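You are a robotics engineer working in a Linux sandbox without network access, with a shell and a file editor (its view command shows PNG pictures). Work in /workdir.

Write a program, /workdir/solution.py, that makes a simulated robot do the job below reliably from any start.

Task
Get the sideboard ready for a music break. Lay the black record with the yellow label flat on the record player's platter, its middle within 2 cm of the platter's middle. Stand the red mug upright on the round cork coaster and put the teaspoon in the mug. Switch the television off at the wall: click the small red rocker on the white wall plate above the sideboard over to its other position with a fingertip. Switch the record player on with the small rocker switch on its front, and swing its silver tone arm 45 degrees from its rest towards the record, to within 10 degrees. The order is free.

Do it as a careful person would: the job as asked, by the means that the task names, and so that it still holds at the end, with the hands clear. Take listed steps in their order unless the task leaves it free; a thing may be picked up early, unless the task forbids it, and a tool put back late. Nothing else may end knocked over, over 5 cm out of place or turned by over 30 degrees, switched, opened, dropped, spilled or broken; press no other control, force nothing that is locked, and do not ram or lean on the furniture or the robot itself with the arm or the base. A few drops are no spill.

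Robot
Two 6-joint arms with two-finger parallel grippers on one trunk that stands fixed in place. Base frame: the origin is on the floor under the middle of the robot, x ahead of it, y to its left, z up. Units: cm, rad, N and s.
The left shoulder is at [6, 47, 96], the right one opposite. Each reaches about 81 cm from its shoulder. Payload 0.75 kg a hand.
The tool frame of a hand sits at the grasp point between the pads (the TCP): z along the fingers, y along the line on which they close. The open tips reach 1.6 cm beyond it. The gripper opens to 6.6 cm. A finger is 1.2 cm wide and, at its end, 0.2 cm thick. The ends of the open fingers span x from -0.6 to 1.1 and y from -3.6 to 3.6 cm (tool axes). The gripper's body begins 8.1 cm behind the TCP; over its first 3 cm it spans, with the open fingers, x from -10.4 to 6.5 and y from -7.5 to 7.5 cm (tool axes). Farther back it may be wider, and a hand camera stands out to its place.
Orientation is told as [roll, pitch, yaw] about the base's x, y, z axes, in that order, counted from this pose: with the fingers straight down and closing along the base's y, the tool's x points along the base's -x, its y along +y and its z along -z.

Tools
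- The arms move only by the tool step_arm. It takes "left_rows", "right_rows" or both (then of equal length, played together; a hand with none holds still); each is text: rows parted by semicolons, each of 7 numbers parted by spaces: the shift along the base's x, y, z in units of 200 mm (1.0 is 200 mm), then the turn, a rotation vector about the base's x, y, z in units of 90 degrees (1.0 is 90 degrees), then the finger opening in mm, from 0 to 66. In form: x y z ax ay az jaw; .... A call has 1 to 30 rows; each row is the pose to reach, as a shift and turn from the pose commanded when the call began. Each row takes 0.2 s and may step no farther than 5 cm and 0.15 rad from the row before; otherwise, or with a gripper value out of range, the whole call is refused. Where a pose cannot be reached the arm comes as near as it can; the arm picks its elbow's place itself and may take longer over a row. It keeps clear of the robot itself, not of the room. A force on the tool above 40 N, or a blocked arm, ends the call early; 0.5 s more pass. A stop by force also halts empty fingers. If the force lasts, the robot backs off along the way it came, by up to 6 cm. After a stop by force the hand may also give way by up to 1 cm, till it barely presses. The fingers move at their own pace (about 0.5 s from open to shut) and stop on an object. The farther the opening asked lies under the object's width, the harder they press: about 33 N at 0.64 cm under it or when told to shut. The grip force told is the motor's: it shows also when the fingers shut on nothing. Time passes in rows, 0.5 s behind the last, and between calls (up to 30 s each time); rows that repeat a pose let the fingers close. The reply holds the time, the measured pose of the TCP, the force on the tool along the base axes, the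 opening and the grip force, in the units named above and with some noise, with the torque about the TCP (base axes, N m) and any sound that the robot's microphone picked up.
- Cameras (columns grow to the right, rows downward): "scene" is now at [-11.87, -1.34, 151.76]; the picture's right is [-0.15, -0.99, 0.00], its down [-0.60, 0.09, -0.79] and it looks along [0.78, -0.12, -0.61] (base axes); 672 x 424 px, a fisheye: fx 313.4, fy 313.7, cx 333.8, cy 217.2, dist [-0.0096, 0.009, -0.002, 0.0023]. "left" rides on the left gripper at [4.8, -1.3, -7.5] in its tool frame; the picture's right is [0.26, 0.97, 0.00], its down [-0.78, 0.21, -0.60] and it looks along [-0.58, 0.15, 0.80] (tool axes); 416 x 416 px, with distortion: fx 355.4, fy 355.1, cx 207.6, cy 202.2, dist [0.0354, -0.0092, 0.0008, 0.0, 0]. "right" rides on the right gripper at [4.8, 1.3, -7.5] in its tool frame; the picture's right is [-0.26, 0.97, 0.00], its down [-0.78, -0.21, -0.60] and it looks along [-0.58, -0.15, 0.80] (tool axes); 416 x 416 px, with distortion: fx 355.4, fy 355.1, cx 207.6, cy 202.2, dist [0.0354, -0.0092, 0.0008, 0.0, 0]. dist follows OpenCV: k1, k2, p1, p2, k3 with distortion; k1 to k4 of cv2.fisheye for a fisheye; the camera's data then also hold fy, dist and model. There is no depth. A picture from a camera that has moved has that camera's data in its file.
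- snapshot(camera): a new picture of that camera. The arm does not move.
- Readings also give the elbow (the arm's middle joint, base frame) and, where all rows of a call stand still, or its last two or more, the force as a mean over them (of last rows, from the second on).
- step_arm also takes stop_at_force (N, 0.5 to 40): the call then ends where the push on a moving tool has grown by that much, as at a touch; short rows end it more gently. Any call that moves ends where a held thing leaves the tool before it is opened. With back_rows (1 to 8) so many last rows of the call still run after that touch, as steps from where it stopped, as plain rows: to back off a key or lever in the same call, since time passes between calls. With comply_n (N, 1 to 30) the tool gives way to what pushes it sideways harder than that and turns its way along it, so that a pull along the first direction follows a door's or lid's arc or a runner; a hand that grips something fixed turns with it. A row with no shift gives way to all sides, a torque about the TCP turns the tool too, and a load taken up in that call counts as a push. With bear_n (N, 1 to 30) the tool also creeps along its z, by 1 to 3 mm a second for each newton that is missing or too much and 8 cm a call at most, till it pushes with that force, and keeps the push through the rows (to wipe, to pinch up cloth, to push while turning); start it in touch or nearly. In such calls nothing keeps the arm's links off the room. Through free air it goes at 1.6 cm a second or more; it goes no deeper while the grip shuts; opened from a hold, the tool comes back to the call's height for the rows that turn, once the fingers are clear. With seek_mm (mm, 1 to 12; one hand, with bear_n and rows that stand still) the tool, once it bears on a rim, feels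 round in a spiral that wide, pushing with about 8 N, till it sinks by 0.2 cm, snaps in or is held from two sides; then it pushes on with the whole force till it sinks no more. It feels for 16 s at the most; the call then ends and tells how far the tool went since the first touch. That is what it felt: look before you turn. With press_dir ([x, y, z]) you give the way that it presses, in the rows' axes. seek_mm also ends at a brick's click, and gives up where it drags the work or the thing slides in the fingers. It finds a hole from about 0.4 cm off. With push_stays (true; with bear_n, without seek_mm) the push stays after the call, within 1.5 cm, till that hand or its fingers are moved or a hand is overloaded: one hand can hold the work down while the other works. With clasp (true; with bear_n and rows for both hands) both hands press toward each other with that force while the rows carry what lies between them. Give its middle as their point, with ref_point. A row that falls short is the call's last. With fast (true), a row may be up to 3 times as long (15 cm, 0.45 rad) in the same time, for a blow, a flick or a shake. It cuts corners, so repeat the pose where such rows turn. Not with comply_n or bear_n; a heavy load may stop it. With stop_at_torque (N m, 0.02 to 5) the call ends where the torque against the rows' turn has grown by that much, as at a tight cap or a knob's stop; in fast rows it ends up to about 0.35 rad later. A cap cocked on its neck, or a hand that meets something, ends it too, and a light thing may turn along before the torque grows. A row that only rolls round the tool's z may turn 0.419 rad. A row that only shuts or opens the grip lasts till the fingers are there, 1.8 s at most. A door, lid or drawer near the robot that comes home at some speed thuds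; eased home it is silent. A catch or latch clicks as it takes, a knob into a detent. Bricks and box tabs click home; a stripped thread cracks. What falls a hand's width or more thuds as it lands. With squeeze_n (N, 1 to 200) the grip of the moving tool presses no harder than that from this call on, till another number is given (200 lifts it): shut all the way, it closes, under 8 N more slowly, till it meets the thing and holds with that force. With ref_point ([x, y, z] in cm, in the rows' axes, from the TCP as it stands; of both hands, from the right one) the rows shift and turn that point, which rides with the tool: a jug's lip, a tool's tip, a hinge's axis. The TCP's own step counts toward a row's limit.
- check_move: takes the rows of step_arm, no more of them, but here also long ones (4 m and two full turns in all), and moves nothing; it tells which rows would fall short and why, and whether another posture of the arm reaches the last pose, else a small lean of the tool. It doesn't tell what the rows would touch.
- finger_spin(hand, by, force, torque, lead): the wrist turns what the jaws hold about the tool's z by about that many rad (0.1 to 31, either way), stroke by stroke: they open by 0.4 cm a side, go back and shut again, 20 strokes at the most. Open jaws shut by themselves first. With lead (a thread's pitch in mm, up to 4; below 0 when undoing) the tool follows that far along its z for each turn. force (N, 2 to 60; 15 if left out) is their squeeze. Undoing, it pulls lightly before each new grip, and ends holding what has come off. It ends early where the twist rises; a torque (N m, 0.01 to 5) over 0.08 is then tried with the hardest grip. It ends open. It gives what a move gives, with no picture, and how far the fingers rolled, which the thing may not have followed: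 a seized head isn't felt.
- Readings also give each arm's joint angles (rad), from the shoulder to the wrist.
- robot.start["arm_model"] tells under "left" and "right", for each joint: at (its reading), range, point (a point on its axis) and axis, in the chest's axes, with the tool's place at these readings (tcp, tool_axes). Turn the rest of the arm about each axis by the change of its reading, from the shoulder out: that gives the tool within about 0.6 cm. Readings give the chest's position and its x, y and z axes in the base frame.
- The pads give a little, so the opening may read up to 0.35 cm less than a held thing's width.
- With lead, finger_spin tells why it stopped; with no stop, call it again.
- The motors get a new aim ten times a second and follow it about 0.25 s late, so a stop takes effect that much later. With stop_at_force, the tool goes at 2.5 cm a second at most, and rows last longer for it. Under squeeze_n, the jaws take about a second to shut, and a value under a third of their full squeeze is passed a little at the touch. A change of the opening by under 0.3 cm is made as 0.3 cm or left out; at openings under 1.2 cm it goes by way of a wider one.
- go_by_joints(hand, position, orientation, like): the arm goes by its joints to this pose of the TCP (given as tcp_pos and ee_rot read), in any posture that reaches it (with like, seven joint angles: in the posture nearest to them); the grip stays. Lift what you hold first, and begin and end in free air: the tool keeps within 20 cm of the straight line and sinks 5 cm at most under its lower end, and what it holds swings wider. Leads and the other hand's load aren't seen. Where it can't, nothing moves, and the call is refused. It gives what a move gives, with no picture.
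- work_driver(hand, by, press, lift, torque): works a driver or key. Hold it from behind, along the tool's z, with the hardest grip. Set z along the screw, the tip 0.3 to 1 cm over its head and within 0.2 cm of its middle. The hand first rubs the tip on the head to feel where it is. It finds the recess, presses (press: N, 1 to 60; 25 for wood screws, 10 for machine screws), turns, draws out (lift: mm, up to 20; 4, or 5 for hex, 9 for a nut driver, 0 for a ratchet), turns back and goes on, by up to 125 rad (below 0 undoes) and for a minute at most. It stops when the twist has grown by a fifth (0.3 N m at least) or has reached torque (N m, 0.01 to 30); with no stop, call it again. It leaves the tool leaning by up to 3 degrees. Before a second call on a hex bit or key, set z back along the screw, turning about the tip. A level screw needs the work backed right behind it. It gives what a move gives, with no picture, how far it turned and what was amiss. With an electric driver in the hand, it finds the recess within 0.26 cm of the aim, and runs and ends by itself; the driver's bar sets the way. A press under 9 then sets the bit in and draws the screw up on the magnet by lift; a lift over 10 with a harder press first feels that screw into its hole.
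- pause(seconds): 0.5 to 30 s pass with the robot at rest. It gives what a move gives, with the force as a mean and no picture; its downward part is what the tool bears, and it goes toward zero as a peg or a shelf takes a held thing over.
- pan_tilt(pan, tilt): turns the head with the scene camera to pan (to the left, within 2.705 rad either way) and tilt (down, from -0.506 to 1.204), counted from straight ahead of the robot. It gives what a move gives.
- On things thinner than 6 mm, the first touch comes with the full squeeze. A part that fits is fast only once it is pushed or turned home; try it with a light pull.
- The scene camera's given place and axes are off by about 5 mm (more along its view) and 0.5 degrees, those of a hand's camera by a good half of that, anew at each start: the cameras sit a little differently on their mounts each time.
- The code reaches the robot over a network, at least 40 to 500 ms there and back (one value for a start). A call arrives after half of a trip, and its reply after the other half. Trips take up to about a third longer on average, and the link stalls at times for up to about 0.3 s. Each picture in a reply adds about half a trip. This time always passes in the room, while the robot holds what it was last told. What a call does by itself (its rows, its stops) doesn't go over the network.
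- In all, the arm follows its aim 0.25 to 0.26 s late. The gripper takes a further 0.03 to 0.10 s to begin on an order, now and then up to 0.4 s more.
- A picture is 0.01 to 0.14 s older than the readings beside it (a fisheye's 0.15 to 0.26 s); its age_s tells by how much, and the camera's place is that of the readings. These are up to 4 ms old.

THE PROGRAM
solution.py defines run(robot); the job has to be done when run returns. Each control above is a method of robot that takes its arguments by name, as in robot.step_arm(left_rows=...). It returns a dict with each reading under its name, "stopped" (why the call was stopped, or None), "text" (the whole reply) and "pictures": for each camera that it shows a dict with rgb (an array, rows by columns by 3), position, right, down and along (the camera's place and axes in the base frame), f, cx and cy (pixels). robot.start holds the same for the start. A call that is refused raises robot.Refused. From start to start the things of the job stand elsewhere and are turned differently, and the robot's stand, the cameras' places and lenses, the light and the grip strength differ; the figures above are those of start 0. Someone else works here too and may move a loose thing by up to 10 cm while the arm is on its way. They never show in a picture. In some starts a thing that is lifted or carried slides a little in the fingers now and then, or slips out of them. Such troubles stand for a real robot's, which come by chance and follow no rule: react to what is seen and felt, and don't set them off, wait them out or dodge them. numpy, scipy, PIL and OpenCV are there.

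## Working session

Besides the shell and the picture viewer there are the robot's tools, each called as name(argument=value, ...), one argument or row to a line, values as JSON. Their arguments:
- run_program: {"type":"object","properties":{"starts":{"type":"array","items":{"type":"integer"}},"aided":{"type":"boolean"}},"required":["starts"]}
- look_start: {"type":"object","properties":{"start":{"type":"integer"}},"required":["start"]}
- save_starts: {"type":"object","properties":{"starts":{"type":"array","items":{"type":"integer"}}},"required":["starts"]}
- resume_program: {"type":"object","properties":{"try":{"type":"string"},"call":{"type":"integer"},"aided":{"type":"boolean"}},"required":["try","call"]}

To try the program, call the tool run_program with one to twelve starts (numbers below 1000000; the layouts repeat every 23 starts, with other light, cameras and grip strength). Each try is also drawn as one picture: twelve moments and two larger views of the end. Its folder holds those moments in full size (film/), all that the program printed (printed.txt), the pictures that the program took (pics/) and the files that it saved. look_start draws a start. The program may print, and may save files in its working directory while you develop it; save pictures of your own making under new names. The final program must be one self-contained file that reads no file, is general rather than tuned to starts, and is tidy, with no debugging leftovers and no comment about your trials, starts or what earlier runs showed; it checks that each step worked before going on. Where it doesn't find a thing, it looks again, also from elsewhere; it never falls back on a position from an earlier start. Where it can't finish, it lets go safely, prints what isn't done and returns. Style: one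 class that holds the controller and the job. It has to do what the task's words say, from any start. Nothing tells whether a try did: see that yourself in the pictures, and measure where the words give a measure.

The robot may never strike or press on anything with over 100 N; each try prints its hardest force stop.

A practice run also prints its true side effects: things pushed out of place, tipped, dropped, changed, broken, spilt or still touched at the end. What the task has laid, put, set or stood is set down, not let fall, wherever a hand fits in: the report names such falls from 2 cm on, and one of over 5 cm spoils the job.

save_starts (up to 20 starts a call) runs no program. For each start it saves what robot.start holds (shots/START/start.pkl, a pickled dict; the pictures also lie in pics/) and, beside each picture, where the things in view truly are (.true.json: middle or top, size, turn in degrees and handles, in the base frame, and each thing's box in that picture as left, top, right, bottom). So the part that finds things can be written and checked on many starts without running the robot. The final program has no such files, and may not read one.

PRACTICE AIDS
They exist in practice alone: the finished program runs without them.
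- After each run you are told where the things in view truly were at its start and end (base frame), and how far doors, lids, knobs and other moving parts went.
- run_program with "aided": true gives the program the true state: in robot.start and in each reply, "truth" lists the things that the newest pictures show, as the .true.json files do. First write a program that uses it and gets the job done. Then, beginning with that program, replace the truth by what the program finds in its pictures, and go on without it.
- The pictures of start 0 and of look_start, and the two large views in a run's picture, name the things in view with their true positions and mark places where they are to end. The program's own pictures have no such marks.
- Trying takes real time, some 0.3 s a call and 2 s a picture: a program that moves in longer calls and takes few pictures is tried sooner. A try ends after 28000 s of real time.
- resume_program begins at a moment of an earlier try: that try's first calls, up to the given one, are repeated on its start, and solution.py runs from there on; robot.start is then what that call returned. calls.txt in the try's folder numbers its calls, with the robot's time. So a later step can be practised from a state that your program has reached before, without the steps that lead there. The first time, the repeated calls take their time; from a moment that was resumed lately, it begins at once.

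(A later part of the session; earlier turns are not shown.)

```bash
cd /workdir/dev; cat d_job.py
```

```text
    # ------------------------------------------------------------ finding the things

    def enter(self, view, name):
        """Finds a thing in a picture, along with what belongs to it."""
        if not self.find(view, name):
            return False
        if name == 'player':
            self.put('tone arm', frame(TONE_PIVOT), np.zeros(6), 'player')
            self.put('player rocker', frame(PLAYER_ROCKER), [0.05] * 3 + [0, ROCKER_THROW, 0], 'player')
        if name == 'record' and self.place(name)[2] > BOARD + 3 and ('platter' not in self.nodes or self.miss(name) > 25):
            self.put('jar', self.pose(name), np.zeros(6))
        if name == 'mug':
            pose = self.pose(name)
            yaw, clearness = self.best_turn(view, pose, np.arange(0, 360, 5), view['classes']['red'], HANDLE_LINE,
                                            body=SHAPES[name][0])
            self.put(name, pose @ spin(2, yaw), [0.4, 0.4, 0, 0, 0, 0])
            view['handle hidden'] = clearness < 0.08
        return True

    def best_turn(self, view, pose, yaws, image, points, beside=(), body=None, measure=np.mean):
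        """The turn about a pose's z at which points are brightest in an image, against those beside them, and how much."""
        eye = self.place(view['camera'])

        def shown(points, yaw):
            world = apply(pose @ spin(2, yaw * DEG), points)
            pixels = self.pixels(view, world)
            seen = sample(view['free'], pixels) > 0.99
            if body:
                seen &= ~hidden_by(body['planes'] @ inverse(pose), 2 * world - eye, eye, 0.3)
            return np.where(seen, np.minimum(sample(image, pixels), 1), np.nan)

        scores = [measure(np.nan_to_num(shown(points, yaw) - np.max([shown(side, yaw) for side in beside] or [0], 0)))
                  for yaw in yaws]
        scores = ndimage.gaussian_filter1d(scores, 1)
        return yaws[np.argmax(scores)] * DEG, scores.max()

    def survey(self):
        """Parks the arms and takes a picture with the head camera."""
        for hand in HANDS:
            self.park(hand)
        view = self.snapshot('scene')
        self.learn(view)
        return view

    def search(self, *names):
        """Finds things with the head camera, turned if need be, or else with the hands' cameras."""
        missing = names
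        for pan, tilt in ((-0.15, 0.85), (0.35, 0.7), (-0.55, 0.7)):
            if missing:
                self.command('pan_tilt', pan=pan, tilt=tilt)
                view = self.survey()
                missing = [name for name in missing if not self.enter(view, name)]
        for y in (-37, -57, -17, 3) if 'player' in self.nodes and 'wall plate' in self.nodes else ():
            target = apply(self.pose('player'), (0, y, 0))
            if missing and any(self.viewpoints(hand, target, 42, ALL_ROUND, 'room') for hand in HANDS):
                view = self.view_of(target, 42, 'room', ALL_ROUND)
                missing = [name for name in missing if not self.enter(view, name)]
        if missing:
            self.ruled_out.clear()
            raise RuntimeError('cannot find the ' + ' or the '.join(missing))

    def use(self, hand):
        """Gets an arm ready: its fingers open and the other arm parked."""
        self.park(HANDS[hand == 'right'])
        self.set_jaws(hand, WIDE)

    def calibrate(self, hand):
        """Learns an arm's own errors from its fingers and a few landmarks."""
        self.use(hand)
        self.park(hand)
        self.learn(self.snapshot(hand), [hand])
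        options = [self.viewpoints(hand, apply(self.pose(name), point), 37, ALL_ROUND, name, least=7)
                   for name, point in (('player', (2, -4, 8)), ('record', (0, 0, 0))) if name in self.nodes]
        used, good = [], 0
        for found in [found for found in options if found] * 6:
            used.append(max(found, key=lambda o: o[0] + 0.6 * min([2] + [np.linalg.norm(o[1] - q) for q in used]))[1])
            self.travel(hand, used[-1])
            good += bool(self.look(hand))
            if good == 3:
                return self.calibrated.add(hand)
        raise RuntimeError(f'the {hand} camera cannot make out the player')

    def view_of(self, target, distance, owner, sights):
        """Takes a picture of a point with a hand's camera, from a side not tried before."""
        for hand in sorted(HANDS, key=lambda h: np.linalg.norm(target - SHOULDER[h])):
            options = self.viewpoints(hand, target, distance, sights, owner)
            if options:
                break
        else:
            raise RuntimeError(f'neither hand can get a view of the {owner}')
        self.use(hand)
        tried = self.tried_views.setdefault(owner, [])
        tried.append(max(options, key=lambda o: o[0] - 0.15 * np.linalg.norm(o[1] - self.joints[hand])
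                         - sum(np.linalg.norm(o[1] - q) < 0.7 for q in tried))[1])
        self.travel(hand, tried[-1])
        view = self.snapshot(hand)
        self.learn(view, [name for name in LANDMARKS if name != owner])
        return view

    def inspect(self, name, sights=ALL_ROUND):
        """Measures a loose thing from close by, and returns the picture."""
        for attempt in range(6):
            if name not in self.nodes:
                self.search(name)
            place = self.place(name)
            view = self.view_of(place + UP * (MUG_HEIGHT - 2) * (name == 'mug'), 30, name, sights)
            if self.enter(view, name) and (sights is ABOVE or not view.get('handle hidden')):
                self.measured[name] = self.pose(name)
                return view
            if attempt:
                self.ruled_out.setdefault(name, []).append(place)
        raise RuntimeError(f'cannot make out the {name}')

    # ------------------------------------------------------------ carrying

    def ways_to_place(self, hand, name, support, held, near, margin):
        """Ways to set down a thing held like this, as (score, tool poses, joints at their start), best first."""
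        base, body, obstacles = self.pose(support), hand_points(JAWS_TO_LEAVE[name]), self.obstacles([name])
        around, load = self.obstacles([name, support]), hull_points(name, held)
        load = load[apply(inverse(held), load)[:, 2] > 0.5] if name == 'mug' else load[:0]
        ways = []
        for liking, stroke in placings(name, held, support):
            poses = [base @ pose for pose in stroke]
            rated = self.rate(hand, poses, obstacles, body[body[:, 2] < -0.5], 0.5 * margin, 0.4 * margin)
            if rated:
                room = min(gap(around, apply(pose, load)) for pose in poses) if len(load) else 1
                score = rated[0] + liking - 0.12 * np.linalg.norm(rated[1][0] - near) + min(room, 1)
                score += 0.2 * min(gap(around, apply(poses[-1], body)), 4) * (name in LEADS)
                score -= 5 * max(BENT_ELBOW - rated[1][-1][2], 0) * (name == 'mug')
                ways += [(score, poses, rated[1][0])] if room > 0.2 * margin else []
        return sorted(ways, key=lambda way: -way[0])

    def plan(self, name, support):
        """The best way to take a thing so that it can be set down: (hand, tool poses on it, joints), or None."""
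        pose, obstacles, picks = self.pose(name), self.obstacles([name]), []
        body = hand_points(JAWS_TO_TAKE[name])
        for hand, (liking, stroke) in itertools.product(HANDS, grasps(name)):
            rated = self.rate(hand, [pose @ p for p in stroke], obstacles, body[body[:, 2] < -0.5])
            if (rated and self.clearance(hand, rated[1][0], obstacles, hand_points(WIDE)) > 1
                    and (name != 'mug' or rated[1][-1][2] > BENT_ELBOW)):
                picks.append((rated[0] + liking, hand, stroke, rated[1][0]))
        plans, good, margin = [], 0, 1.3 if support == 'free spot' else 1.0
        for score, hand, stroke, joints in sorted(picks, key=lambda pick: -pick[0]):
            ways = self.ways_to_place(hand, name, support, in_hand(name, stroke[-1]), joints, margin)
            plans += [(score + way[0], hand, stroke, joints, way[1]) for way in ways[:2]]
            good += bool(ways)
            if good == 25:
                break
        plans.sort(key=lambda plan: -plan[0])
        for _, hand, stroke, joints, placing in plans[:16]:
            lifted = self.joints_for(hand, raised(pose @ stroke[-1], LIFT[name]), joints)
            if lifted is not None and self.low_way(hand, name, in_hand(name, stroke[-1]), lifted, placing, 0.7):
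                return hand, stroke, joints
        return plans[0][1:4] if plans else None

    def pick(self, name, hand, stroke, joints):
        """Goes to a thing, looks whether it is still there, takes it and lifts it."""
        self.use(hand)
        self.travel(hand, joints)
        self.loosen(name, [0.3, 0.3, 0.25 * (name == 'mug'), 0, 0, 0.02 * (name == 'spoon')])
        there = name in self.look(hand, name)
        if there:
            self.set_jaws(hand, JAWS_TO_TAKE[name])
            self.settle(hand, self.pose(name) @ stroke[1])
        if not (there and self.in_sight(hand, name)):
            raise RuntimeError(f'the {name} is no longer where it was')
        grip = self.pose(name) @ stroke[2]
        if self.glide(hand, grip, step=0.6, touch=True) > 0.9:
            raise RuntimeError(f'something is in the way at the {name}')
        self.glide(hand, self.pose(hand), touch=True)           # eases the fingertips off what they touch
        self.set_jaws(hand, 0)
        self.held[hand], self.taken_from = name, (grip, self.place(name)[2])
        self.put(name, in_hand(name, inverse(self.pose(name)) @ self.pose(hand)), [0.25] * 3 + [2 * DEG] * 3, hand)
        self.settle(hand, raised(grip, LIFT[name]), within=0.5)
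        if not self.holds(hand):
            raise RuntimeError(f'the {name} does not sit in the fingers')

    def in_sight(self, eye, name):
        """Whether a camera shows a thing about where the model has it."""
        view = self.snapshot(eye)
        return name in self.learn(view, (*LANDMARKS, name)) or self.match(view, [name])[2].get(name, 0) > 0.4

    def holds(self, hand):
        """Whether a hand still has its load, and learns how it sits. The record is too thin to tell by width."""
        name = self.held[hand]
        least, most = HELD_WIDTH[name]
        if not least < self.opening[hand] < most:
            return False
        self.loosen(name, [0.4] * 3 + [4 * DEG] * 3)
        return any(self.in_sight(eye, name) for eye in (hand, 'scene')) or name != 'record'

    def spoon_has_slid(self, hand):
        """Whether the held spoon's edges fit a picture clearly better when it is slid or swung in the fingers."""
        view, held = self.snapshot(hand), self.load_pose(hand)
        to_camera = inverse(self.pose(view['camera'])) @ self.pose(hand)
        down, right = np.gradient(log_brightness(view['rgb'], 2))

        def fit(slide, swing, aside):
            pose = to_camera @ frame(1.2 * UP) @ spin(1, swing * DEG) @ frame(-1.2 * UP) @ held @ frame((slide, 0, aside))
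            edges = [project(view['picture'], apply(pose, edge)) for edge in SPOON_EDGES]
            pixels, along = np.vstack(edges), unit(np.vstack([np.gradient(edge, axis=0) for edge in edges]))
            across = sample(right, pixels) * along[:, 1] - sample(down, pixels) * along[:, 0]
            return np.minimum(abs(across) / 0.06, 1).mean()

        seats = block(np.arange(-0.6, 3, 0.1), np.arange(-39, 40, 3), (-0.15, 0, 0.15))
        fits = np.array([fit(*seat) for seat in seats])
        return fits.max() - fits[(abs(seats) < (0.45, 7, 1)).all(1)].max() > 0.06

    def set_down(self, name, support, hand):
        """Takes the held thing to its place, lets go and draws back."""
        held = self.load_pose(hand)
        ways = self.ways_to_place(hand, name, support, held, self.joints[hand], margin=0.4)
        if not ways:
            raise RuntimeError(f'there is no way to set the {name} down')
        on_support = inverse(self.pose(support))
        stroke = self.bring(hand, [way[1:] for way in ways[:12]])
        if name == 'spoon' and self.spoon_has_slid(hand):
            raise RuntimeError('the spoon has slid in the fingers')
        if not self.holds(hand):
            raise RuntimeError(f'the {name} has left the fingers')
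        self.look('scene', name)
        slid = held @ inverse(self.load_pose(hand))
        if name == 'spoon':                     # only the place of its bowl matters
            slid = frame(((held - self.load_pose(hand)) @ LEADS[name])[:3, 3])
        above, near, end = [self.pose(support) @ on_support @ pose @ slid for pose in stroke]
        self.settle(hand, above, near)
        self.glide(hand, end, step=0.5, touch=True)
        self.release(hand, self.place(support)[2] + TOP_OF[support] if support in TOP_OF else None)
        if support == 'platter':                # the lower finger sinks away from under the rim
            self.glide(hand, end, step=0.5, touch=True)
        self.withdraw(hand, upward=name in LEADS)

    def release(self, hand, level=None):
        """Opens the fingers. The thing then stands at this level; without one it has to be found anew."""
        name, self.held[hand] = self.held[hand], None
        pose = self.pose(name)
        self.forget(name)
        if level is not None:
            self.put(name, frame((*pose[:2, 3], level)) @ spin(2, yaw_of(pose)), [0.6, 0.6, 0, 0, 0, 0])
        self.set_jaws(hand, JAWS_TO_LEAVE[name])

    def carry(self, name, support):
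        """Moves a thing that has just been measured; False where neither arm can."""
        plan = self.plan(name, support)
        if plan is not None:
            self.pick(name, *plan)
            self.set_down(name, support, plan[0])
        return plan is not None

    def free_spots(self, name):
        """Places where the sideboard is seen to be bare, first those that both arms reach well."""
        view, obstacles = self.survey(), self.obstacles([name, 'room'])
        bare = colour_classes(view['rgb'])['bare']
        places = apply(self.pose('player'), block(np.arange(-12, 17, 4), np.arange(-72, -20, 4), [0]))
        places = [place for place in places
                  if gap(obstacles, place + np.vstack([drum(4.5, 0.1, 9), drum(2, 0.1, 9)])) > 1.5
                  and sample(bare, self.pixels(view, place + np.vstack([ring(4.5, 0), ring(2, 0)]))).mean() > 0.9]
        return sorted(places, key=lambda place: max(np.linalg.norm(place - SHOULDER[hand]) for hand in HANDS))

    def set_aside(self, name, then):
        """Moves a thing to a free spot, such that it or another one can then be brought to its place."""
        node, places = self.nodes[name], self.free_spots(name)
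        for place, yaw in itertools.product(places[:6], (0, 90, 180, 270, 45, 135, 225, 315)):
            self.put('free spot', frame(place) @ spin(2, yaw * DEG), np.zeros(6))
            self.nodes[name] = self.nodes['free spot']
            helps = gap(self.obstacles([name, 'room']), hull_points(name, self.pose(name))) > 1
            helps = helps and self.plan(then, GOES_TO[then]) is not None
            self.nodes[name] = node
            if helps and self.carry(name, 'free spot'):
                return
        raise RuntimeError(f'neither arm can bring the {then} to the {GOES_TO[then]}')

    def best_stroke(self, options, opening, name):
        """Of (liking, tool poses, tag) the best for either hand: (hand, tag, joints at its start)."""
        obstacles, body, rated = self.obstacles([name]), hand_points(opening), []
        for easy in (0.4, 0.25):
            for (liking, stroke, tag), hand in itertools.product(options, () if rated else HANDS):
                entry = self.rate(hand, stroke, obstacles, body[body[:, 2] < -1], easy=easy)
                if entry and self.clearance(hand, entry[1][0], obstacles, hand_points(WIDE)) > 1:
                    rated.append((entry[0] + liking, hand, tag, entry[1][0]))
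        if not rated:
            raise RuntimeError(f'cannot reach the {name}')
        hand, tag, joints = max(rated, key=lambda entry: entry[0])[1:]
        self.use(hand)
        self.travel(hand, joints)
        self.look(hand)
        return hand, tag

    def push_record(self):
        """Slides the record to the platter's middle, with two fingertips against its rim."""
        def stroke(tilt, roll):
            goal = self.place('platter')
            start = np.r_[self.place('record')[:2], goal[2]]
            azimuth = np.arctan2(goal[1] - start[1], goal[0] - start[0])
            tool = pointing((0, 0, 0), 0, tilt * DEG, roll * DEG)
            pad = apply(tool, np.linspace(*finger(1, 0, FINGER[:2]).reshape(2, 4, 3), 20).reshape(-1, 3))
            level = pad[:, 2].min() + 0.85
            leading = pad[np.argmax(pad[:, 0] - 4 * abs(pad[:, 2] - level)), 0]
            touching = spin(2, azimuth) @ frame((-np.sqrt(RECORD_RADIUS ** 2 - 4) - leading, 0, 0.1 - level)) @ tool
            behind = frame(start - 1.3 * spin(2, azimuth)[:3, 0]) @ touching
            return [raised(backed(behind, 2), 4), raised(behind, 2), behind, frame(goal) @ touching]

        ways = itertools.product(range(-45, 66, 10), (0, 180))
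        hand, way = self.best_stroke([(0, stroke(*way), way) for way in ways], 4.0, 'record')
        _, above, behind, end = stroke(*way)
        self.set_jaws(hand, 4.0)
        self.settle(hand, above, behind)
        self.glide(hand, end, step=0.5)
        back = frame(1.2 * unit(behind[:3, 3] - end[:3, 3])) @ end
        self.glide(hand, back, raised(back, 5))
        self.set_jaws(hand, WIDE)
        self.put('record', self.pose('platter'), [0.6, 0.6, 0, 0, 0, 0])

    # ------------------------------------------------------------ tone arm and rockers

    def tone_arm_angle(self):
        """Measures how far the tone arm stands from its rest, toward the record."""
        view = self.view_of(apply(self.pose('player'), TONE_PIVOT + (-8, 3, 0)), 34, 'tone arm', ALL_ROUND)
        tube = block(np.arange(-12.5, -2.5, 0.5), (-0.15, 0, 0.15), [0.8])
        yaw, clearness = self.best_turn(view, self.pose('player') @ frame(TONE_PIVOT), np.arange(-60, 6, 0.5),
                                        2 * view['cues']['white'], tube, [tube + (0, side, 0) for side in (-1.1, 1.1)])
        if clearness < 0.16:
            raise RuntimeError('cannot make out the tone arm')
        self.nodes['tone arm'] = ('player', frame(TONE_PIVOT) @ spin(2, yaw))
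        return -yaw

    def swing_tone_arm(self, start):
        """Takes the tone arm lightly by its pin and leads it round."""
        def stroke(azimuth, tilt, roll):
            pins = [apply(self.pose('player') @ frame(TONE_PIVOT) @ spin(2, -angle), TONE_PIN + (0, 0, 0.2))
                    for angle in np.linspace(start, TONE_GOAL, 7)]
            arc = [backed(pointing(pin, azimuth * DEG, tilt * DEG, roll * DEG), TIP - 0.7) for pin in pins]
            return [raised(backed(arc[0], 4), 2), raised(arc[0], 2), *arc, raised(backed(arc[-1], 3), 5)]

        ways = itertools.product(range(-90, 91, 15), (15, 30, 45), (0, 180))
        hand, way = self.best_stroke([(-0.01 * way[1], stroke(*way), way) for way in ways], 3.0, 'tone arm')
        _, near, pin, *arc, _ = stroke(*way)
        self.set_jaws(hand, 3.0)
        self.settle(hand, near)
        self.settle(hand, pin)
        self.set_jaws(hand, 0, squeeze=12)
        if not 0.4 < self.opening[hand] < 1.2:
            raise RuntimeError("the fingers missed the tone arm's pin")
        self.glide(hand, *arc)
        self.nodes['tone arm'] = ('player', frame(TONE_PIVOT) @ spin(2, -TONE_GOAL))
        self.set_jaws(hand, 2.6)
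        self.withdraw(hand)

    def rocker_lean(self, name):
        """Measures from the side how a rocker leans: above zero where its lower half stands out."""
        view = self.view_of(self.place(name), 20, name, ASIDE)
        parent, seat = self.nodes[name]

        def fit(lean):
            self.put(name, frame(seat[:3, 3]) @ spin(1, lean), [0.1] * 3 + [0, 6 * DEG, 0], parent)
            errors, _, shares = self.match(view, [name])
            change = errors[self.slots[name]][4]
            return shares.get(name, 0) - abs(change), lean + change

        quality, lean = max(fit(side * ROCKER_THROW) for side in (1, 0, -1))
        fit(lean)
        if quality < 0.7 or not self.learn(view, [name]):
            raise RuntimeError(f'cannot make out how the {name} stands')
        return lean

    def press_rocker(self, name, side, force):
        """Presses the lower (1) or upper (-1) end of a rocker home with the shut fingertips."""
        def stroke(tool):
            seat = frame(self.place(name)) @ spin(2, yaw_of(self.pose(name)))
            tips = apply(tool, np.vstack([finger(jaw, 0, FINGER[:1]) for jaw in (1, -1)]))
            leading = np.average(tips, 0, np.exp(8 * tips[:, 0]))
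            end = apply(spin(1, side * ROCKER_THROW), (ROCKER[:, 0].min(), 0, -side * 0.8 * ROCKER[:, 2].max()))
            near, close, touching = (seat @ frame(end - leading - (short, 0, 0)) @ tool for short in (1.8, 0.4, 0))
            return [raised(backed(near, 2), 2), near, close, touching]

        def rake(tool):
            """The angle by which the fingers' upper side leans away from the rocker."""
            tips, roots = (apply(tool, np.vstack([finger(jaw, 0, FINGER[k:k + 1]) for jaw in (1, -1)])) for k in (0, 4))
            return np.arctan2(tips[:, 0] - roots[:, 0], roots[:, 2] - tips[:, 2]).min()

        tools = [pointing((0, 0, 0), *np.array(way) * DEG)
                 for way in itertools.product(range(-45, 46, 15), (35, 38, 45, 55, 65, 75), (0, 90, 180, -90))]
        options = [(20 * min(rake(tool), 24 * DEG) + tool[0, 2], stroke(tool), tool) for tool in tools]
        hand, tool = self.best_stroke(options, 0, name)
        away, near, close, touching = stroke(tool)
        self.set_jaws(hand, 0)
        self.settle(hand, near)
        try:
            self.glide(hand, close, step=0.4)
            self.press(hand, unit(touching[:3, 3] - near[:3, 3]), 2.4, force)
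        finally:
            self.glide(hand, near)
            self.glide(hand, away)
            self.set_jaws(hand, WIDE)

    # ------------------------------------------------------------ the job
    # Each chore looks first. It returns True if all is as it should be, and else does the next move.

    def find_things(self):
        self.search(*[name for name in ('player', 'wall plate', 'record', 'radio') if name not in self.nodes])
        view = self.survey()
        for name in ('mug', 'coaster', 'spoon'):
            self.enter(view, name)
        for hand in reversed(HANDS):
            if hand not in self.calibrated:
                self.calibrate(hand)
        return True

    def lay_record(self):
        self.inspect('record')
        on_platter = self.miss('record') < 7 and abs(self.place('record')[2] - self.place('platter')[2]) < 1.2
        if on_platter and self.miss('record') < 1.2:
            return True
        if on_platter:
            self.push_record()
        elif not self.carry('record', 'platter'):
            self.inspect('mug')
            self.set_aside('mug', then='record')

    def stand_mug(self):
        if 'coaster' not in self.measured:
            self.inspect('coaster')
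        view = self.inspect('mug', ABOVE if 'mug' in self.nodes and self.miss('mug') < 3 else ALL_ROUND)
        if self.miss('mug') < 8 and not self.enter(view, 'coaster'):    # it shows nowhere, so the mug hides it
            self.put('coaster', self.measured['coaster'], [0.3, 0.3, 0, 0, 0, 0])
        self.measured['coaster'] = self.pose('coaster')
        if self.miss('mug') < 1.7:
            return True
        if not self.carry('mug', 'coaster'):
            self.set_aside('mug', then='mug')

    def spoon_shows(self):
        """Measures the mug from above, and tells whether a grey handle stands out over its rim and leads into it."""
        view = self.inspect('mug', ABOVE)
        grey = view['classes']['metal'] * (1 - view['classes']['brown'])
        yaw, clearness = self.best_turn(view, self.pose('mug'), np.arange(0, 360, 2), grey, SPOON_IN_MUG,
                                        [SPOON_IN_MUG + (0, side, 0) for side in (-1.25, 1.25)],
                                        measure=lambda contrasts: np.percentile(contrasts, 25))
        cuts = apply(self.pose('mug') @ spin(2, yaw), STEM_IN_MUG[:, None] + block([0], np.linspace(-1.4, 1.4, 15), [0]))
        edges = abs(np.diff(sample(log_brightness(view['rgb'], 1), self.pixels(view, cuts)), 2))
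        return clearness > 0.5 and np.median(edges.max(1)) > 0.085

    def put_spoon_in(self):
        if 'spoon' in self.nodes:
            self.inspect('mug', ABOVE)
        elif self.spoon_shows() or self.spoon_shows():
            return True
        if 'coaster' in self.nodes and self.miss('mug') > 2.2:
            self.stand_mug()
        else:
            self.inspect('spoon')
            if not self.carry('spoon', 'mug'):
                self.set_aside('spoon', then='spoon')

    def set_tone_arm(self):
        angle = self.tone_arm_angle()
        if abs(angle - TONE_GOAL) < 6 * DEG:
            return True
        self.swing_tone_arm(angle)

    def switch(self, name):
        if 'player rocker' in self.presses:     # the record may be turning
            self.loosen('record', [1, 1, 0, 0, 0, 0])
        lean = self.rocker_lean(name)
        side = self.first_side.setdefault(name, np.sign(lean))
        if side * lean < -0.75 * ROCKER_THROW:
            return True
        self.presses[name] = self.presses.get(name, 0) + 1
        self.press_rocker(name, side, min(8 + 3 * self.presses[name], 17))

    def recover(self):
        """After trouble: what is still held goes back to where it was taken, and the hands draw clear."""
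        for hand, name in list(self.held.items()):
            if name:
                grip, level = self.taken_from
                above = raised(grip, LIFT[name])
                near = np.linalg.norm(self.place(hand) - above[:3, 3]) < 6
                if self.holds(hand) or (near and name == 'record'):
                    posture = self.joints_for(hand, above, self.joints[hand])
                    if not near and posture is not None:
                        self.bring(hand, [([above, grip], posture)])
                    self.glide(hand, above, grip, touch=True)
                    self.release(hand, level)
                else:
                    self.release(hand)
            if self.jaws[hand] != WIDE:
                self.set_jaws(hand, max(self.jaws[hand], 2.6))
                self.withdraw(hand, upward=name in LEADS)

    def see_through(self, chore, tries=12):
        """Repeats a chore till it is seen to be done; returns the last trouble if it never is."""
        troubles = ['it did not come right']
        for _ in range(tries):
            try:
                self.recover()
                if chore():
                    return None
            except Exception as error:          # whatever it is, the hands have to be freed
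                troubles.append(str(error))
                print('Trouble:', error)
                if troubles.count(str(error)) == 6:
                    break
        return troubles[-1]

    def work(self):
        loose = {'lay the record on the platter': self.lay_record,
                 'stand the mug on the coaster': self.stand_mug,
                 'put the teaspoon in the mug': self.put_spoon_in}
        television = {'switch the television off': lambda: self.switch('wall rocker')}
        player = {'swing the tone arm': self.set_tone_arm,
                  'switch the player on': lambda: self.switch('player rocker')}
        undone = dict.fromkeys({**loose, **television, **player}, self.see_through(self.find_things))

        def do(chores):
            undone.update({text: self.see_through(chore) for text, chore in chores.items()})

        if not any(undone.values()):
            do(loose)
            do(television)
            do(loose)                           # nothing may have been disturbed meanwhile
            if undone['lay the record on the platter']:
                undone.update(dict.fromkeys(player, 'the record has to lie on the platter first'))
            else:
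                do(player)
        self.see_through(lambda: bool(self.survey()))
        for text, trouble in undone.items():
            if trouble:
                print(f'Not done: {text} ({trouble}).')
```

```bash
cd /workdir/dev; cat b_model.py c_move.py
```

```text
class MusicBreak:
    """The controller and the job."""

    def __init__(self, robot):
        self.robot = robot
        self.joints, self.read, self.opening = {}, {}, {}
        self.nodes, self.slots = {}, {}         # name: (parent, pose on it); name: its errors' places
        self.errors, self.spread = np.zeros(0), np.zeros((0, 0))
        self.looked_from = {}
        self.take_readings(robot.start)
        self.put('room', np.eye(4), np.zeros(6))
        self.put('stand', np.eye(4), [0, 0, 1.0, 0, 0, 0])
        self.put('scene camera', np.eye(4), [0.6, 0.6, 1.0] + [0.6 * DEG] * 3, 'stand')
        for hand in HANDS:
            self.doubt(hand + ' joints', np.array([0.7, 0.7, 0.7, 2.6, 2.6, 3.6]) * DEG)
            self.doubt(hand + ' base', [0.5] * 3 + [0.5 * DEG] * 3)
            self.doubt(hand + ' play', PLAY)
            mount = inverse(self.read[hand]) @ camera_of(robot.start['pictures'][hand])
            self.put(hand + ' camera', mount, [0.3] * 3 + [0.35 * DEG] * 3, hand)
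        self.held, self.jaws = dict.fromkeys(HANDS), dict.fromkeys(HANDS, WIDE)
        self.aim = dict(self.joints)            # the joint angles last commanded
        self.heading = dict.fromkeys(HANDS, np.zeros(6))        # the way each joint last moved, -1 to 1
        self.extra_lags = dict.fromkeys(HANDS, np.zeros((2, 6)))
        self.calibrated, self.measured, self.tried_views, self.ruled_out = set(), {}, {}, {}
        self.taken_from, self.first_side, self.presses = None, {}, {}

    # ------------------------------------------------------------ the model

    def take_readings(self, reply):
        self.reply = reply
        for hand in HANDS:
            self.joints[hand] = np.delete(reply[hand + '_joint angles'], 2) * JOINT_SIGN[hand]
            turn = Rotation.from_euler('xyz', reply[hand + '_ee_rot']).as_rotvec()
            self.read[hand] = frame(reply[hand + '_tcp_pos'], turn) @ spin(1, np.pi)
            self.opening[hand] = reply[hand + '_gripper_width']

    def doubt(self, name, sigma):
        """Starts six errors anew, with these standard deviations or this covariance."""
        if name not in self.slots:
            self.slots[name] = slice(len(self.errors), len(self.errors) + 6)
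            self.errors, self.spread = np.pad(self.errors, (0, 6)), np.pad(self.spread, (0, 6))
        slot = self.slots[name]
        self.errors[slot] = self.spread[slot] = self.spread[:, slot] = 0
        self.spread[slot, slot] = np.diag(np.square(sigma)) if np.ndim(sigma) == 1 else sigma

    def loosen(self, name, sigma):
        self.spread[self.slots[name], self.slots[name]] += np.diag(np.square(sigma))

    def put(self, name, pose, sigma, parent=None):
        self.nodes[name] = (parent, pose)
        self.doubt(name, sigma)

    def forget(self, name):
        for other in [other for other, (parent, _) in self.nodes.items() if name in (other, parent)]:
            del self.nodes[other]
            self.doubt(other, np.zeros(6))

    def arm_base(self, hand, errors):
        """Where the arm is truly mounted, against where the readings take it to be."""
        base = errors[self.slots[hand + ' base']]
        return self.pose('stand', errors) @ frame(SHOULDER[hand] + base[:3], base[3:]) @ frame(-SHOULDER[hand])

    def pose(self, name, errors=None):
        """The true pose of a thing, a camera or a hand."""
        errors = self.errors if errors is None else errors
        if name in HANDS:
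            joints, play = self.joints[name], errors[self.slots[name + ' play']]
            bent = links(name, joints + errors[self.slots[name + ' joints']])[2] @ inverse(links(name, joints)[2])
            return self.arm_base(name, errors) @ bent @ self.read[name] @ frame(play[:3], play[3:])
        parent, pose = self.nodes[name]
        own = errors[self.slots[name]]
        pose = pose @ frame(own[:3], own[3:])
        return pose if parent is None else self.pose(parent, errors) @ pose

    def place(self, name):
        return self.pose(name)[:3, 3]

    def miss(self, name):
        """How far a thing is from where it belongs, seen from above."""
        return np.linalg.norm((self.place(name) - self.place(GOES_TO[name]))[:2])

    def held_by(self, name):
        return next((hand for hand in HANDS if self.held[hand] == name), None)

    def solids(self, without=()):
        """Every solid part as (thing's name, its planes in the base frame)."""
        return [(name, piece['planes'] @ inverse(self.pose(name)))
                for name in self.nodes if name not in without
                for piece in SHAPES.get(name, ()) if piece['planes'] is not None]

    def visible(self, points, eye, owner, margin=0.25):
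        seen = np.ones(len(points), bool)
        for name, planes in self.solids(without=(owner, 'room')):
            seen &= ~hidden_by(planes, points, eye, margin)
        return seen

    # ------------------------------------------------------------ seeing

    def snapshot(self, eye):
        """Takes a picture and prepares it for matching."""
        picture = self.robot.snapshot(camera=eye)['pictures'][eye]
        rgb = cv2.GaussianBlur(picture['rgb'].astype(np.float32), (0, 0), 0.7)
        level = max(np.percentile(rgb.mean(-1), 75), 50)
        cues = {cue: rgb @ np.float32(weights) / level for cue, weights in CUES.items()}
        cues['metal'] = np.log((rgb[..., 2] + 35) / (rgb[..., 0] + 35))     # a ratio, which shadows leave alone
        view = {'eye': eye, 'camera': eye + ' camera', 'picture': picture, 'rgb': rgb, 'cues': cues}
        if eye in HANDS:
            self.read[eye] = camera_of(picture) @ inverse(self.nodes[view['camera']][1])
            self.fade_play(eye)
        else:
            self.nodes['scene camera'] = ('stand', camera_of(picture))
        self.mask_hands(view)
        return view

    def fade_play(self, hand):
        """What was learnt of a hand's small errors holds only near the posture where it was seen."""
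        moved = np.linalg.norm(self.joints[hand] - self.looked_from.get(hand, np.inf))
        kept, slot = np.exp(-moved / 0.8 - 0.03), self.slots[hand + ' play']
        self.errors[slot] *= kept
        self.spread[slot] *= kept
        self.spread[:, slot] *= kept
        self.loosen(hand + ' play', PLAY * np.sqrt(1 - kept ** 2))
        self.looked_from[hand] = self.joints[hand]

    def mask_hands(self, view, without=()):
        """Marks where the robot's own fingers and arms cover the picture."""
        covered = np.zeros(view['rgb'].shape[:2], np.uint8)
        to_camera = inverse(self.pose(view['camera']))
        for hand in set(HANDS if view['eye'] == 'scene' else [view['eye']]).difference(without):
            tool = self.pose(hand)
            pieces = [apply(tool, finger(side, self.opening[hand], FINGER[k:k + 2]))
                      for side in (1, -1) for k in range(4)]
            if view['eye'] == 'scene':
                elbow, wrist, _ = links(hand, self.joints[hand])
                cube = block((-3, 3), (-3, 3), (-3, 3))
                pieces += [apply(tool, GRIPPER_BODY), np.vstack([apply(elbow, cube), apply(wrist, cube)])]
            for corners in pieces:
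                corners = apply(to_camera, corners)
                corners[:, 2] = np.maximum(corners[:, 2], 0.5)
                cv2.fillConvexPoly(covered, cv2.convexHull(project(view['picture'], corners).astype(np.int32)), 1)
        view['free'] = np.zeros(covered.shape, np.float32)
        view['free'][3:-3, 3:-3] = 1 - cv2.dilate(covered, np.ones((9, 9)))[3:-3, 3:-3]

    def pixels(self, view, points):
        return project(view['picture'], apply(inverse(self.pose(view['camera'])), points))

    def outlines(self, view, names):
        """Unhidden outline points near the picture: (thing, cue, points, directions, middle) for each part."""
        eye, size = self.place(view['camera']), np.array(view['free'].shape[::-1])
        pieces = [(name, piece) for name in names for piece in SHAPES[name] if piece['cue']]
        found = []
        for name, piece in pieces:
            pose = self.pose(name)
            points, along = outline(piece['corners'], apply(inverse(pose), eye), 0.012)
            world = apply(pose, points)
            keep = (points[:, 2] >= piece['above']) & (abs(self.pixels(view, world) - size / 2) < size * 0.65).all(1)
            keep &= self.visible(world, eye, name)
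            if keep.sum() >= 4:
                found.append((name, piece['cue'], points[keep], along[keep], piece['corners'].mean(0)))
        return found

    def drawn(self, view, outlines, errors, normals=False):
        """Where the outlines fall in the picture, and on request their outward normals."""
        to_camera = inverse(self.pose(view['camera'], errors))
        poses = {name: to_camera @ self.pose(name, errors) for name in {entry[0] for entry in outlines}}
        pixels = project(view['picture'], np.vstack([apply(poses[name], points) for name, _, points, _, _ in outlines]))
        if not normals:
            return pixels
        ahead, within = (project(view['picture'], np.vstack(points)) - pixels for points in zip(*[
            (apply(poses[name], points + 0.01 * along), apply(poses[name], points + 0.01 * (middle - points)))
            for name, _, points, along, middle in outlines]))
        across = unit(np.c_[ahead[:, 1], -ahead[:, 0]])
        return pixels, across * np.where((across * within).sum(1) > 0, -1, 1)[:, None]

    def linearise(self, view, names, root, guess):
        """The outlines at a guess, with the slopes of their pixels along the columns of root."""
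        prior, self.errors = self.errors, self.errors + root @ guess
        self.mask_hands(view, names)
        outlines, errors = self.outlines(view, names), self.errors
        self.errors = prior
        if not outlines:
            return None
        pixels = self.drawn(view, outlines, errors)
        slopes = np.stack([(self.drawn(view, outlines, errors + 0.01 * column) - pixels) / 0.01 for column in root.T], -1)
        owners, cues = (np.concatenate([[entry[k]] * len(entry[2]) for entry in outlines]) for k in (0, 1))
        sizes = np.concatenate([[len(entry[2])] * len(entry[2]) for entry in outlines])
        return outlines, slopes, owners, cues, sizes

    def rough_match(self, view, outlines, slopes, cues):
        """Tries a grid of guesses along the three ways in which the outlines are least certain."""
        pixels, normals = self.drawn(view, outlines, self.errors, normals=True)
        use = cues != 'seam'
        if not use.any():
            return np.zeros(slopes.shape[2])
        blur = 1.5 if view['eye'] == 'scene' else 4.0
        _, sizes, ways = np.linalg.svd(slopes[use].reshape(-1, slopes.shape[2]), full_matrices=False)
        counts = np.minimum(3 * sizes[:3] / np.sqrt(use.sum()) / blur, [16, 16, 4]).astype(int)
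        guesses = block(*[np.arange(-n, n + 1) * 3 / max(n, 1) for n in counts]) @ ways[:3]
        score = -0.3 * (guesses ** 2).sum(1)
        size = np.array(view['free'].shape[::-1])
        for cue in set(cues[use]):
            soft, rows = cv2.GaussianBlur(view['cues'][cue], (0, 0), blur), cues == cue
            slope = np.dstack(np.gradient(soft)[::-1]) * (2.5 * blur * view['free'])[..., None]
            at = np.clip(np.rint(pixels[rows] + np.einsum('nij,gj->gni', slopes[rows], guesses)), 0, size - 1).astype(int)
            score += np.clip(-(slope[at[..., 1], at[..., 0]] * normals[rows]).sum(-1) / 0.3, -0.5, 1).sum(1)
        return guesses[np.argmax(score)]

    def match(self, view, names):
        """Fits the model to a picture: the new errors, their spread, and each thing's share of good points."""
        values, vectors = np.linalg.eigh(self.spread)
        root = vectors[:, values > 1e-11] * np.sqrt(values[values > 1e-11])
        guess = np.zeros(root.shape[1])
        model = self.linearise(view, names, root, guess)
        if model is not None:
            guess = self.rough_match(view, model[0], model[1], model[3])
        for windows in ((6, 4), (3, 2, 2)) if view['eye'] == 'scene' else ((16, 11, 7), (5, 3, 3)):
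            model = self.linearise(view, names, root, guess)
            if model is None:
                return self.errors, self.spread, {}
            outlines, slopes, owners, cues, sizes = model
            for window in windows:
                pixels, normals = self.drawn(view, outlines, self.errors + root @ guess, normals=True)
                offsets, there = edge_offsets(view, cues, pixels, normals, window)
                free = sample(view['free'], pixels) > 0.99
                shown = [name for name in names if (free & (owners == name)).sum() >= 8]
                there &= np.isin(owners, shown)
                rows = np.einsum('ni,nij->nj', normals, slopes)
                wanted, left = offsets + rows @ guess, offsets
                for _ in range(4):
                    weights = there * np.minimum(1, 12 / sizes) / (1 + (3 * left / window) ** 2) / (window / 4) ** 2
                    knowledge = np.eye(len(guess)) + rows.T @ (weights[:, None] * rows)
                    guess = np.linalg.solve(knowledge, rows.T @ (weights * wanted))
                    left = wanted - rows @ guess
        good = there & (abs(left) < (0.9 if view['eye'] == 'scene' else 1.8))
        shares = {name: good[free & (owners == name)].mean() for name in shown}
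        view['fit'] = (pixels, good, free, cues, owners, left, normals, guess @ guess)
        if guess @ guess > 45:
            shares = {name: min(share, 0.49) - (name in GOES_TO) for name, share in shares.items()}
        return self.errors + root @ guess, root @ np.linalg.solve(knowledge, root.T), shares

    def learn(self, view, names=LANDMARKS):
        """Takes in the things that a picture confirms and returns their names."""
        names = [name for name in dict.fromkeys(names) if name in self.nodes]
        if 'platter' in names and 'record' in self.nodes and not self.held_by('record') and self.miss('record') < 10:
            names.remove('platter')
        while names:
            errors, spread, shares = self.match(view, names)
            view['shares'] = {**view.get('shares', {}), **shares}
            if not shares:
                break
            worst = min(shares, key=shares.get)
            if shares[worst] >= 0.5:
                self.errors, self.spread = errors, (spread + spread.T) / 2
                return set(shares)
            names = [name for name in shares if name != worst]
        return set()

    def look(self, eye, *names):
        return self.learn(self.snapshot(eye), LANDMARKS + names)

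    def overhead(self, view, colour, height):
        """A colour class as a plan of the level at this height."""
        if 'classes' not in view:
            view['classes'] = colour_classes(view['rgb'])
        pixels = self.pixels(view, np.dstack([PLAN, np.full(PLAN.shape[:2], height)]))
        return cv2.remap(view['classes'][colour] * view['free'], pixels.astype(np.float32), None, cv2.INTER_LINEAR)
< truncated lines 267-353 >
...anes of the standing solids, and the row at which each solid begins."""
        carried = [name for name, (parent, _) in self.nodes.items() if parent in HANDS]
        planes = [planes for _, planes in self.solids([*without, *carried])]
        return np.vstack(planes), np.cumsum([0] + [len(p) for p in planes[:-1]])

    def load_pose(self, hand):
        """The pose of what a hand carries, in its tool frame."""
        return inverse(self.pose(hand)) @ self.pose(self.held[hand])

    def clearance(self, hand, joints, obstacles, body):
        """How far the forearm and the points that ride on the tool keep from the obstacles."""
        elbow, wrist, tool = self.tool_at(hand, joints)
        forearm = np.linspace(elbow[:3, 3], wrist[:3, 3], 6)[1:]
        return min(gap(obstacles, apply(tool, body)), gap(obstacles, forearm) - 4.5)

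    def rate(self, hand, stroke, obstacles, body, least=0.5, easy=0.4, start=None):
        """Rates a straight stroke through some poses, from any posture or from start: (score, joints along it).

        None if it leaves less room than least or less comfort than easy.
        """
        best = None
        for joints in self.joints_for(hand, stroke[0]) if start is None else [start]:
            path = [joints]
            for pose in stroke[1:]:
                joints = self.joints_for(hand, pose, joints)
                if joints is None or abs(joints - path[-1]).max() > 0.9 or joints[4] * path[-1][4] < 0:
                    break
                path.append(joints)
            else:
                score = min(map(comfort, path)) - 0.05 * abs(path[0][[3, 5]]).sum()
                if min(map(comfort, path)) > easy and (best is None or score > best[0]):
                    best = score, path
        if best is None:
            return None
        spare = 2.5
        for joints in best[1]:
            spare = min(spare, self.clearance(hand, joints, obstacles, body) - least)
            if spare < 0:
                return None
        return best[0] + spare / 2, best[1]

    def way_is_clear(self, hand, start, goal, obstacles, body, margin):
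        """Whether the arm may go straight by its joints; near the ends it may be as close as they are."""
        path = np.linspace(start, goal, int(abs(goal - start) @ [16, 16, 12, 4, 6, 4]) + 3)
        tools = np.array([self.tool_at(hand, joints)[2] for joints in path])
        if self.held[hand] in ('mug', 'record'):
            if (tools[:, 2, :3] @ self.load_pose(hand)[:3, 2]).min() < np.cos(42 * DEG):
                return False
        room = np.array([self.clearance(hand, joints, obstacles, body) for joints in path])
        needed = [room[end] - 0.5 + 0.1 * np.linalg.norm(tools[:, :3, 3] - tools[end, :3, 3], axis=1) for end in (0, -1)]
        return (room >= np.minimum(margin, np.minimum(*needed))).all()

    def routes(self, hand, goal, margin):
        """Clear ways to a posture, as lists of postures, the short ones first."""
        start, obstacles = self.joints[hand], self.obstacles()
        body = hand_points(self.opening[hand])
        if self.held[hand]:
            body = np.vstack([body, hull_points(self.held[hand], self.load_pose(hand))])
        stops = [start, goal]
        for end, (rise, inward) in itertools.product((start, goal), ((6, 0), (12, 5), (20, 12), (8, 14))):
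            pose = self.tool_at(hand, end)[2]
            pose[:3, 3] += rise * UP + inward * unit((SHOULDER[hand] - pose[:3, 3]) * (1, 1, 0))
            stops.append(self.joints_for(hand, pose, end))
        stops += [(a + b) / 2 - (0, 0.15, 0, 0, 0, 0) for a, b in zip(stops[2:6], stops[6:])
                  if a is not None and b is not None]
        for share, rise in itertools.product((0.25, 0.5, 0.75), (2, 8)):
            between = line(raised(self.pose(hand), rise), raised(self.tool_at(hand, goal)[2], rise))
            stops += self.joints_for(hand, between[int(share * len(between))])
        stops = stops[:2] + [q for q in stops[2:] + [PARKED[hand]]
                             if q is not None and self.clearance(hand, q, obstacles, body) > margin]
        ways = [(0, *middle, 1) for count in range(4) for middle in itertools.permutations(range(2, len(stops)), count)]
        cost = np.array([[0.6 + np.linalg.norm((a - b) * (2, 2, 2, 1, 1, 1)) for b in stops] for a in stops])
        if self.held[hand]:                     # a load is carried low
            cost += 0.1 * np.maximum([links(hand, q)[2][2, 3] - self.place(hand)[2] for q in stops], 0)
        clear = {}
        for way in sorted(ways, key=lambda way: cost[way[:-1], way[1:]].sum()):
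            legs = list(zip(way, way[1:]))
            if all(clear.get(leg, True) for leg in legs):
                for a, b in legs:
                    if (a, b) not in clear:
                        clear[a, b] = self.way_is_clear(hand, stops[a], stops[b], obstacles, body, margin)
                if all(clear[leg] for leg in legs):
                    yield [stops[k] for k in way[1:]]

    def low_way(self, hand, name, held, start, stroke, margin):
        """Tool poses that lead a load low over the sideboard, from a posture to just short of a stroke; or None."""
        if name not in LEADS:
            return None
        lead, obstacles = held @ LEADS[name], self.obstacles([name])
        body = np.vstack([hand_points(1.0), hull_points(name, held)])
        first, last = self.tool_at(hand, start)[2] @ lead, stroke[0] @ lead
        ends, ways = np.array([first[:3, 3], last[:3, 3]]), []
        for haste, via in itertools.product((1, 3), ends.mean(0) + block(*[np.arange(-12, 13, 4)] * 2, [0])):
            inward = via[0] - ends[:, 0].min()
            detour = np.linalg.norm((ends - via)[:, :2], axis=1).sum() - np.linalg.norm(np.diff(ends[:, :2], axis=0))
            if inward >= 0 and detour < 12:
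                poses = [pose @ inverse(lead) for pose in track(first, via, last, haste)]
                rated = self.rate(hand, poses, obstacles, body, 0.8 * margin, 0.4 * margin, start)
                if rated and self.rate(hand, stroke, obstacles, body, -np.inf, 0.4 * margin, rated[1][-1]):
                    ways.append((rated[0] + 0.04 * min(inward, 8) - 0.03 * detour - 0.1 * haste, poses[:-1]))
        return max(ways, key=lambda way: way[0])[1] if ways else None

    def viewpoints(self, hand, target, distance, sights, owner, least=4.0):
        """Rated postures from which a hand's camera sees a point above the fingertips.

        sights are the (azimuth, tilt) pairs along which it may look.
        """
        obstacles, body = self.obstacles(), hand_points(WIDE)
        to_tool = inverse(self.nodes[hand + ' camera'][1] @ spin(0, 11 * DEG))
        found = []
        for azimuth, tilt in sights:
            camera = backed(pointing(target, azimuth * DEG, tilt * DEG), distance)
            if self.visible(np.array([target]), camera[:3, 3], owner, 1.5)[0]:
                for roll in np.arange(0, 360, 30) * DEG:
                    rated = self.rate(hand, [camera @ spin(2, roll) @ to_tool], obstacles, body, least)
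                    found += [(rated[0] - 0.004 * tilt, rated[1][0])] if rated else []
        return found

    # ------------------------------------------------------------ moving

    def command(self, call, **arguments):
        reply = getattr(self.robot, call)(**arguments)
        self.take_readings(reply)
        return reply

    def step(self, hand, rows, **options):
        text = '; '.join(' '.join(f'{value:.5f}' for value in (*row, 10 * self.jaws[hand])) for row in rows)
        return self.command('step_arm', **{hand + '_rows': text}, **options)

    def aim_for(self, hand, joints, heading):
        """The command that brings the joints to these angles when they come this way."""
        forward, backward = lags(hand, joints) + self.extra_lags[hand]
        return joints - (forward + backward + heading * (forward - backward)) / 2

    def note_motion(self, hand, aim, heading, free, may_stop=False):
        """Keeps a move's aim, which a stop sets to where the arm is. In free air the rest of the lag is learnt."""
        stopped = self.reply['stopped']
        if stopped:
            aim, heading = self.aim_for(hand, self.joints[hand], 0), np.zeros(6)
        elif free:
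            left_over = self.aim_for(hand, self.joints[hand], heading) - aim
            shares = np.array([1 + heading, 1 - heading]) / 2
            self.extra_lags[hand] = np.clip(self.extra_lags[hand] + shares * left_over, -DEG, DEG)
        self.aim[hand], self.heading[hand] = aim, heading
        if stopped and not may_stop:
            raise RuntimeError(f'the {hand} arm was {stopped}')

    def go_by_joints(self, hand, goal):
        """One straight leg in joint space, halved where the tool would swing far off the line or it is refused."""
        start = self.joints[hand]
        track = np.array([links(hand, joints)[2][:3, 3] for joints in np.linspace(start, goal, 13)])
        if (np.linalg.norm(track - np.linspace(track[0], track[-1], 13), axis=1).max() < 15
                and track[:, 2].min() > min(track[[0, -1], 2]) - 3.5):
            heading = np.clip(self.heading[hand] + (goal - start) / (0.1 * DEG), -1, 1)
            self.extra_lags[hand] = np.zeros((2, 6))
            aim = np.clip(self.aim_for(hand, goal, heading), JOINT_LOW, JOINT_HIGH)
            pose = links(hand, aim)[2] @ spin(1, np.pi)
            try:
                self.command('go_by_joints', hand=hand, position=pose[:3, 3].tolist(),
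                             orientation=Rotation.from_matrix(pose[:3, :3]).as_euler('xyz').tolist(),
                             like=np.insert(aim * JOINT_SIGN[hand], 2, 0).tolist())
                return self.note_motion(hand, aim, heading, free=True)
            except self.robot.Refused:
                if abs(goal - start).max() < 0.5:
                    raise
        self.go_by_joints(hand, (start + goal) / 2)
        self.go_by_joints(hand, goal)

    def travel(self, hand, goal):
        """Takes an arm through free air to a posture."""
        for _ in range(4):
            if abs(goal - self.joints[hand]).max() < 2 * DEG:
                return
            for route in (route for margin in (3.0, 1.5) for route in itertools.islice(self.routes(hand, goal, margin), 5)):
                before = self.joints[hand]
                try:
                    for posture in route:
                        self.go_by_joints(hand, posture)
                    return
                except self.robot.Refused:
                    if abs(before - self.joints[hand]).max() > DEG:
                        break
            else:
                break
        raise RuntimeError(f'the {hand} arm finds no clear way')

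    def glide(self, hand, *goals, step=1.0, touch=False, retries=2):
        """Moves a tool along straight lines through true poses; returns how far short of the last it ends.

        With touch it may end against something. It goes on after a stop near the end that friction accounts for.
        """
        poses = [self.pose(hand)]
        for goal in goals:
            poses += line(poses[-1], goal, step)
        joints, heading, aims = self.joints[hand], self.heading[hand], [links(hand, self.aim[hand])[2]]
        for pose in poses[1:]:
            wanted = self.joints_for(hand, pose, joints)
            if wanted is None or abs(wanted - joints).max() > 0.8:
                raise RuntimeError(f'the {hand} arm cannot follow its line')
            joints, heading = wanted, np.clip(heading + (wanted - joints) / (0.1 * DEG), -1, 1)
            aim = self.aim_for(hand, joints, heading)
            aims += line(aims[-1], links(hand, aim)[2], 2.5)
        for first in range(0, len(aims) - 1, 30):
            rows = [[*(pose[:3, 3] - aims[first][:3, 3]) / 20, *turn_of(pose @ inverse(aims[first])) / (90 * DEG)]
                    for pose in aims[first + 1:first + 31]]
            if self.step(hand, rows)['stopped']:
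                break
        short = np.linalg.norm(self.place(hand) - goals[-1][:3, 3])
        friction = (self.held[hand] == 'mug' and self.joints[hand][2] < BENT_ELBOW
                    and 'passed its limit' in (self.reply['stopped'] or '') and short < 4 and retries > 0)
        self.note_motion(hand, aim, heading, free=not touch, may_stop=friction)
        if friction and short > 0.5:
            return self.glide(hand, goals[-1], step=step, touch=touch, retries=retries - 1)
        return short

    def bring(self, hand, options):
        """Takes a load to the first it can of some (tool poses, posture at their start), and returns these poses.

        It goes low where it can, so that a slip does no harm.
        """
        for stroke, _ in options:
            way = self.low_way(hand, self.held[hand], self.load_pose(hand), self.joints[hand], stroke, margin=0.4)
            if way:
                self.settle(hand, *way)
                return stroke
        self.travel(hand, options[0][1])
        return options[0][0]

    def press(self, hand, direction, distance, force):
        """Moves a tool's aim slowly on along a direction, till the push has grown by the force."""
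        shifts = np.linspace(0, distance, 31)[1:, None] * direction
        self.step(hand, np.c_[shifts / 20, np.zeros((30, 3))], stop_at_force=force)
        aim = min(postures(hand, frame(shifts[-1]) @ links(hand, self.aim[hand])[2]),
                  key=lambda joints: abs(joints - self.aim[hand]).sum(), default=self.aim[hand])
        self.note_motion(hand, aim, self.heading[hand], free=False, may_stop=True)

    def settle(self, hand, *goals, within=0.25):
        """Glides to a pose in free air and corrects what friction and sag leave over."""
        short = self.glide(hand, *goals)
        for slack in (1, 1.5):
            if short > within * slack:
                short = self.glide(hand, goals[-1])

    def set_jaws(self, hand, opening, squeeze=200):
        """Opens or shuts the fingers; where a stop halts them, the hand has given way and they go on."""
        for _ in range(3 * (opening != self.jaws[hand])):
            self.jaws[hand] = opening
            if not self.step(hand, np.zeros((1, 6)), squeeze_n=squeeze)['stopped']:
                break
            self.note_motion(hand, self.aim[hand], self.heading[hand], free=False, may_stop=True)

    def withdraw(self, hand, upward=False):
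        """Draws a hand away from its work: upward if told or if it points down, else level and backward at first."""
        tool = self.pose(hand)
        if upward or tool[2, 2] < -np.cos(47 * DEG):
            self.glide(hand, raised(tool, 3), raised(backed(tool, 3), 5))
        else:
            back = frame(-4 * unit(tool[:3, 2] * (1, 1, 0))) @ raised(tool, 0.2)
            self.glide(hand, back, raised(backed(back, 2), 4))
        self.set_jaws(hand, WIDE)

    def park(self, hand):
        self.travel(hand, PARKED[hand])
```

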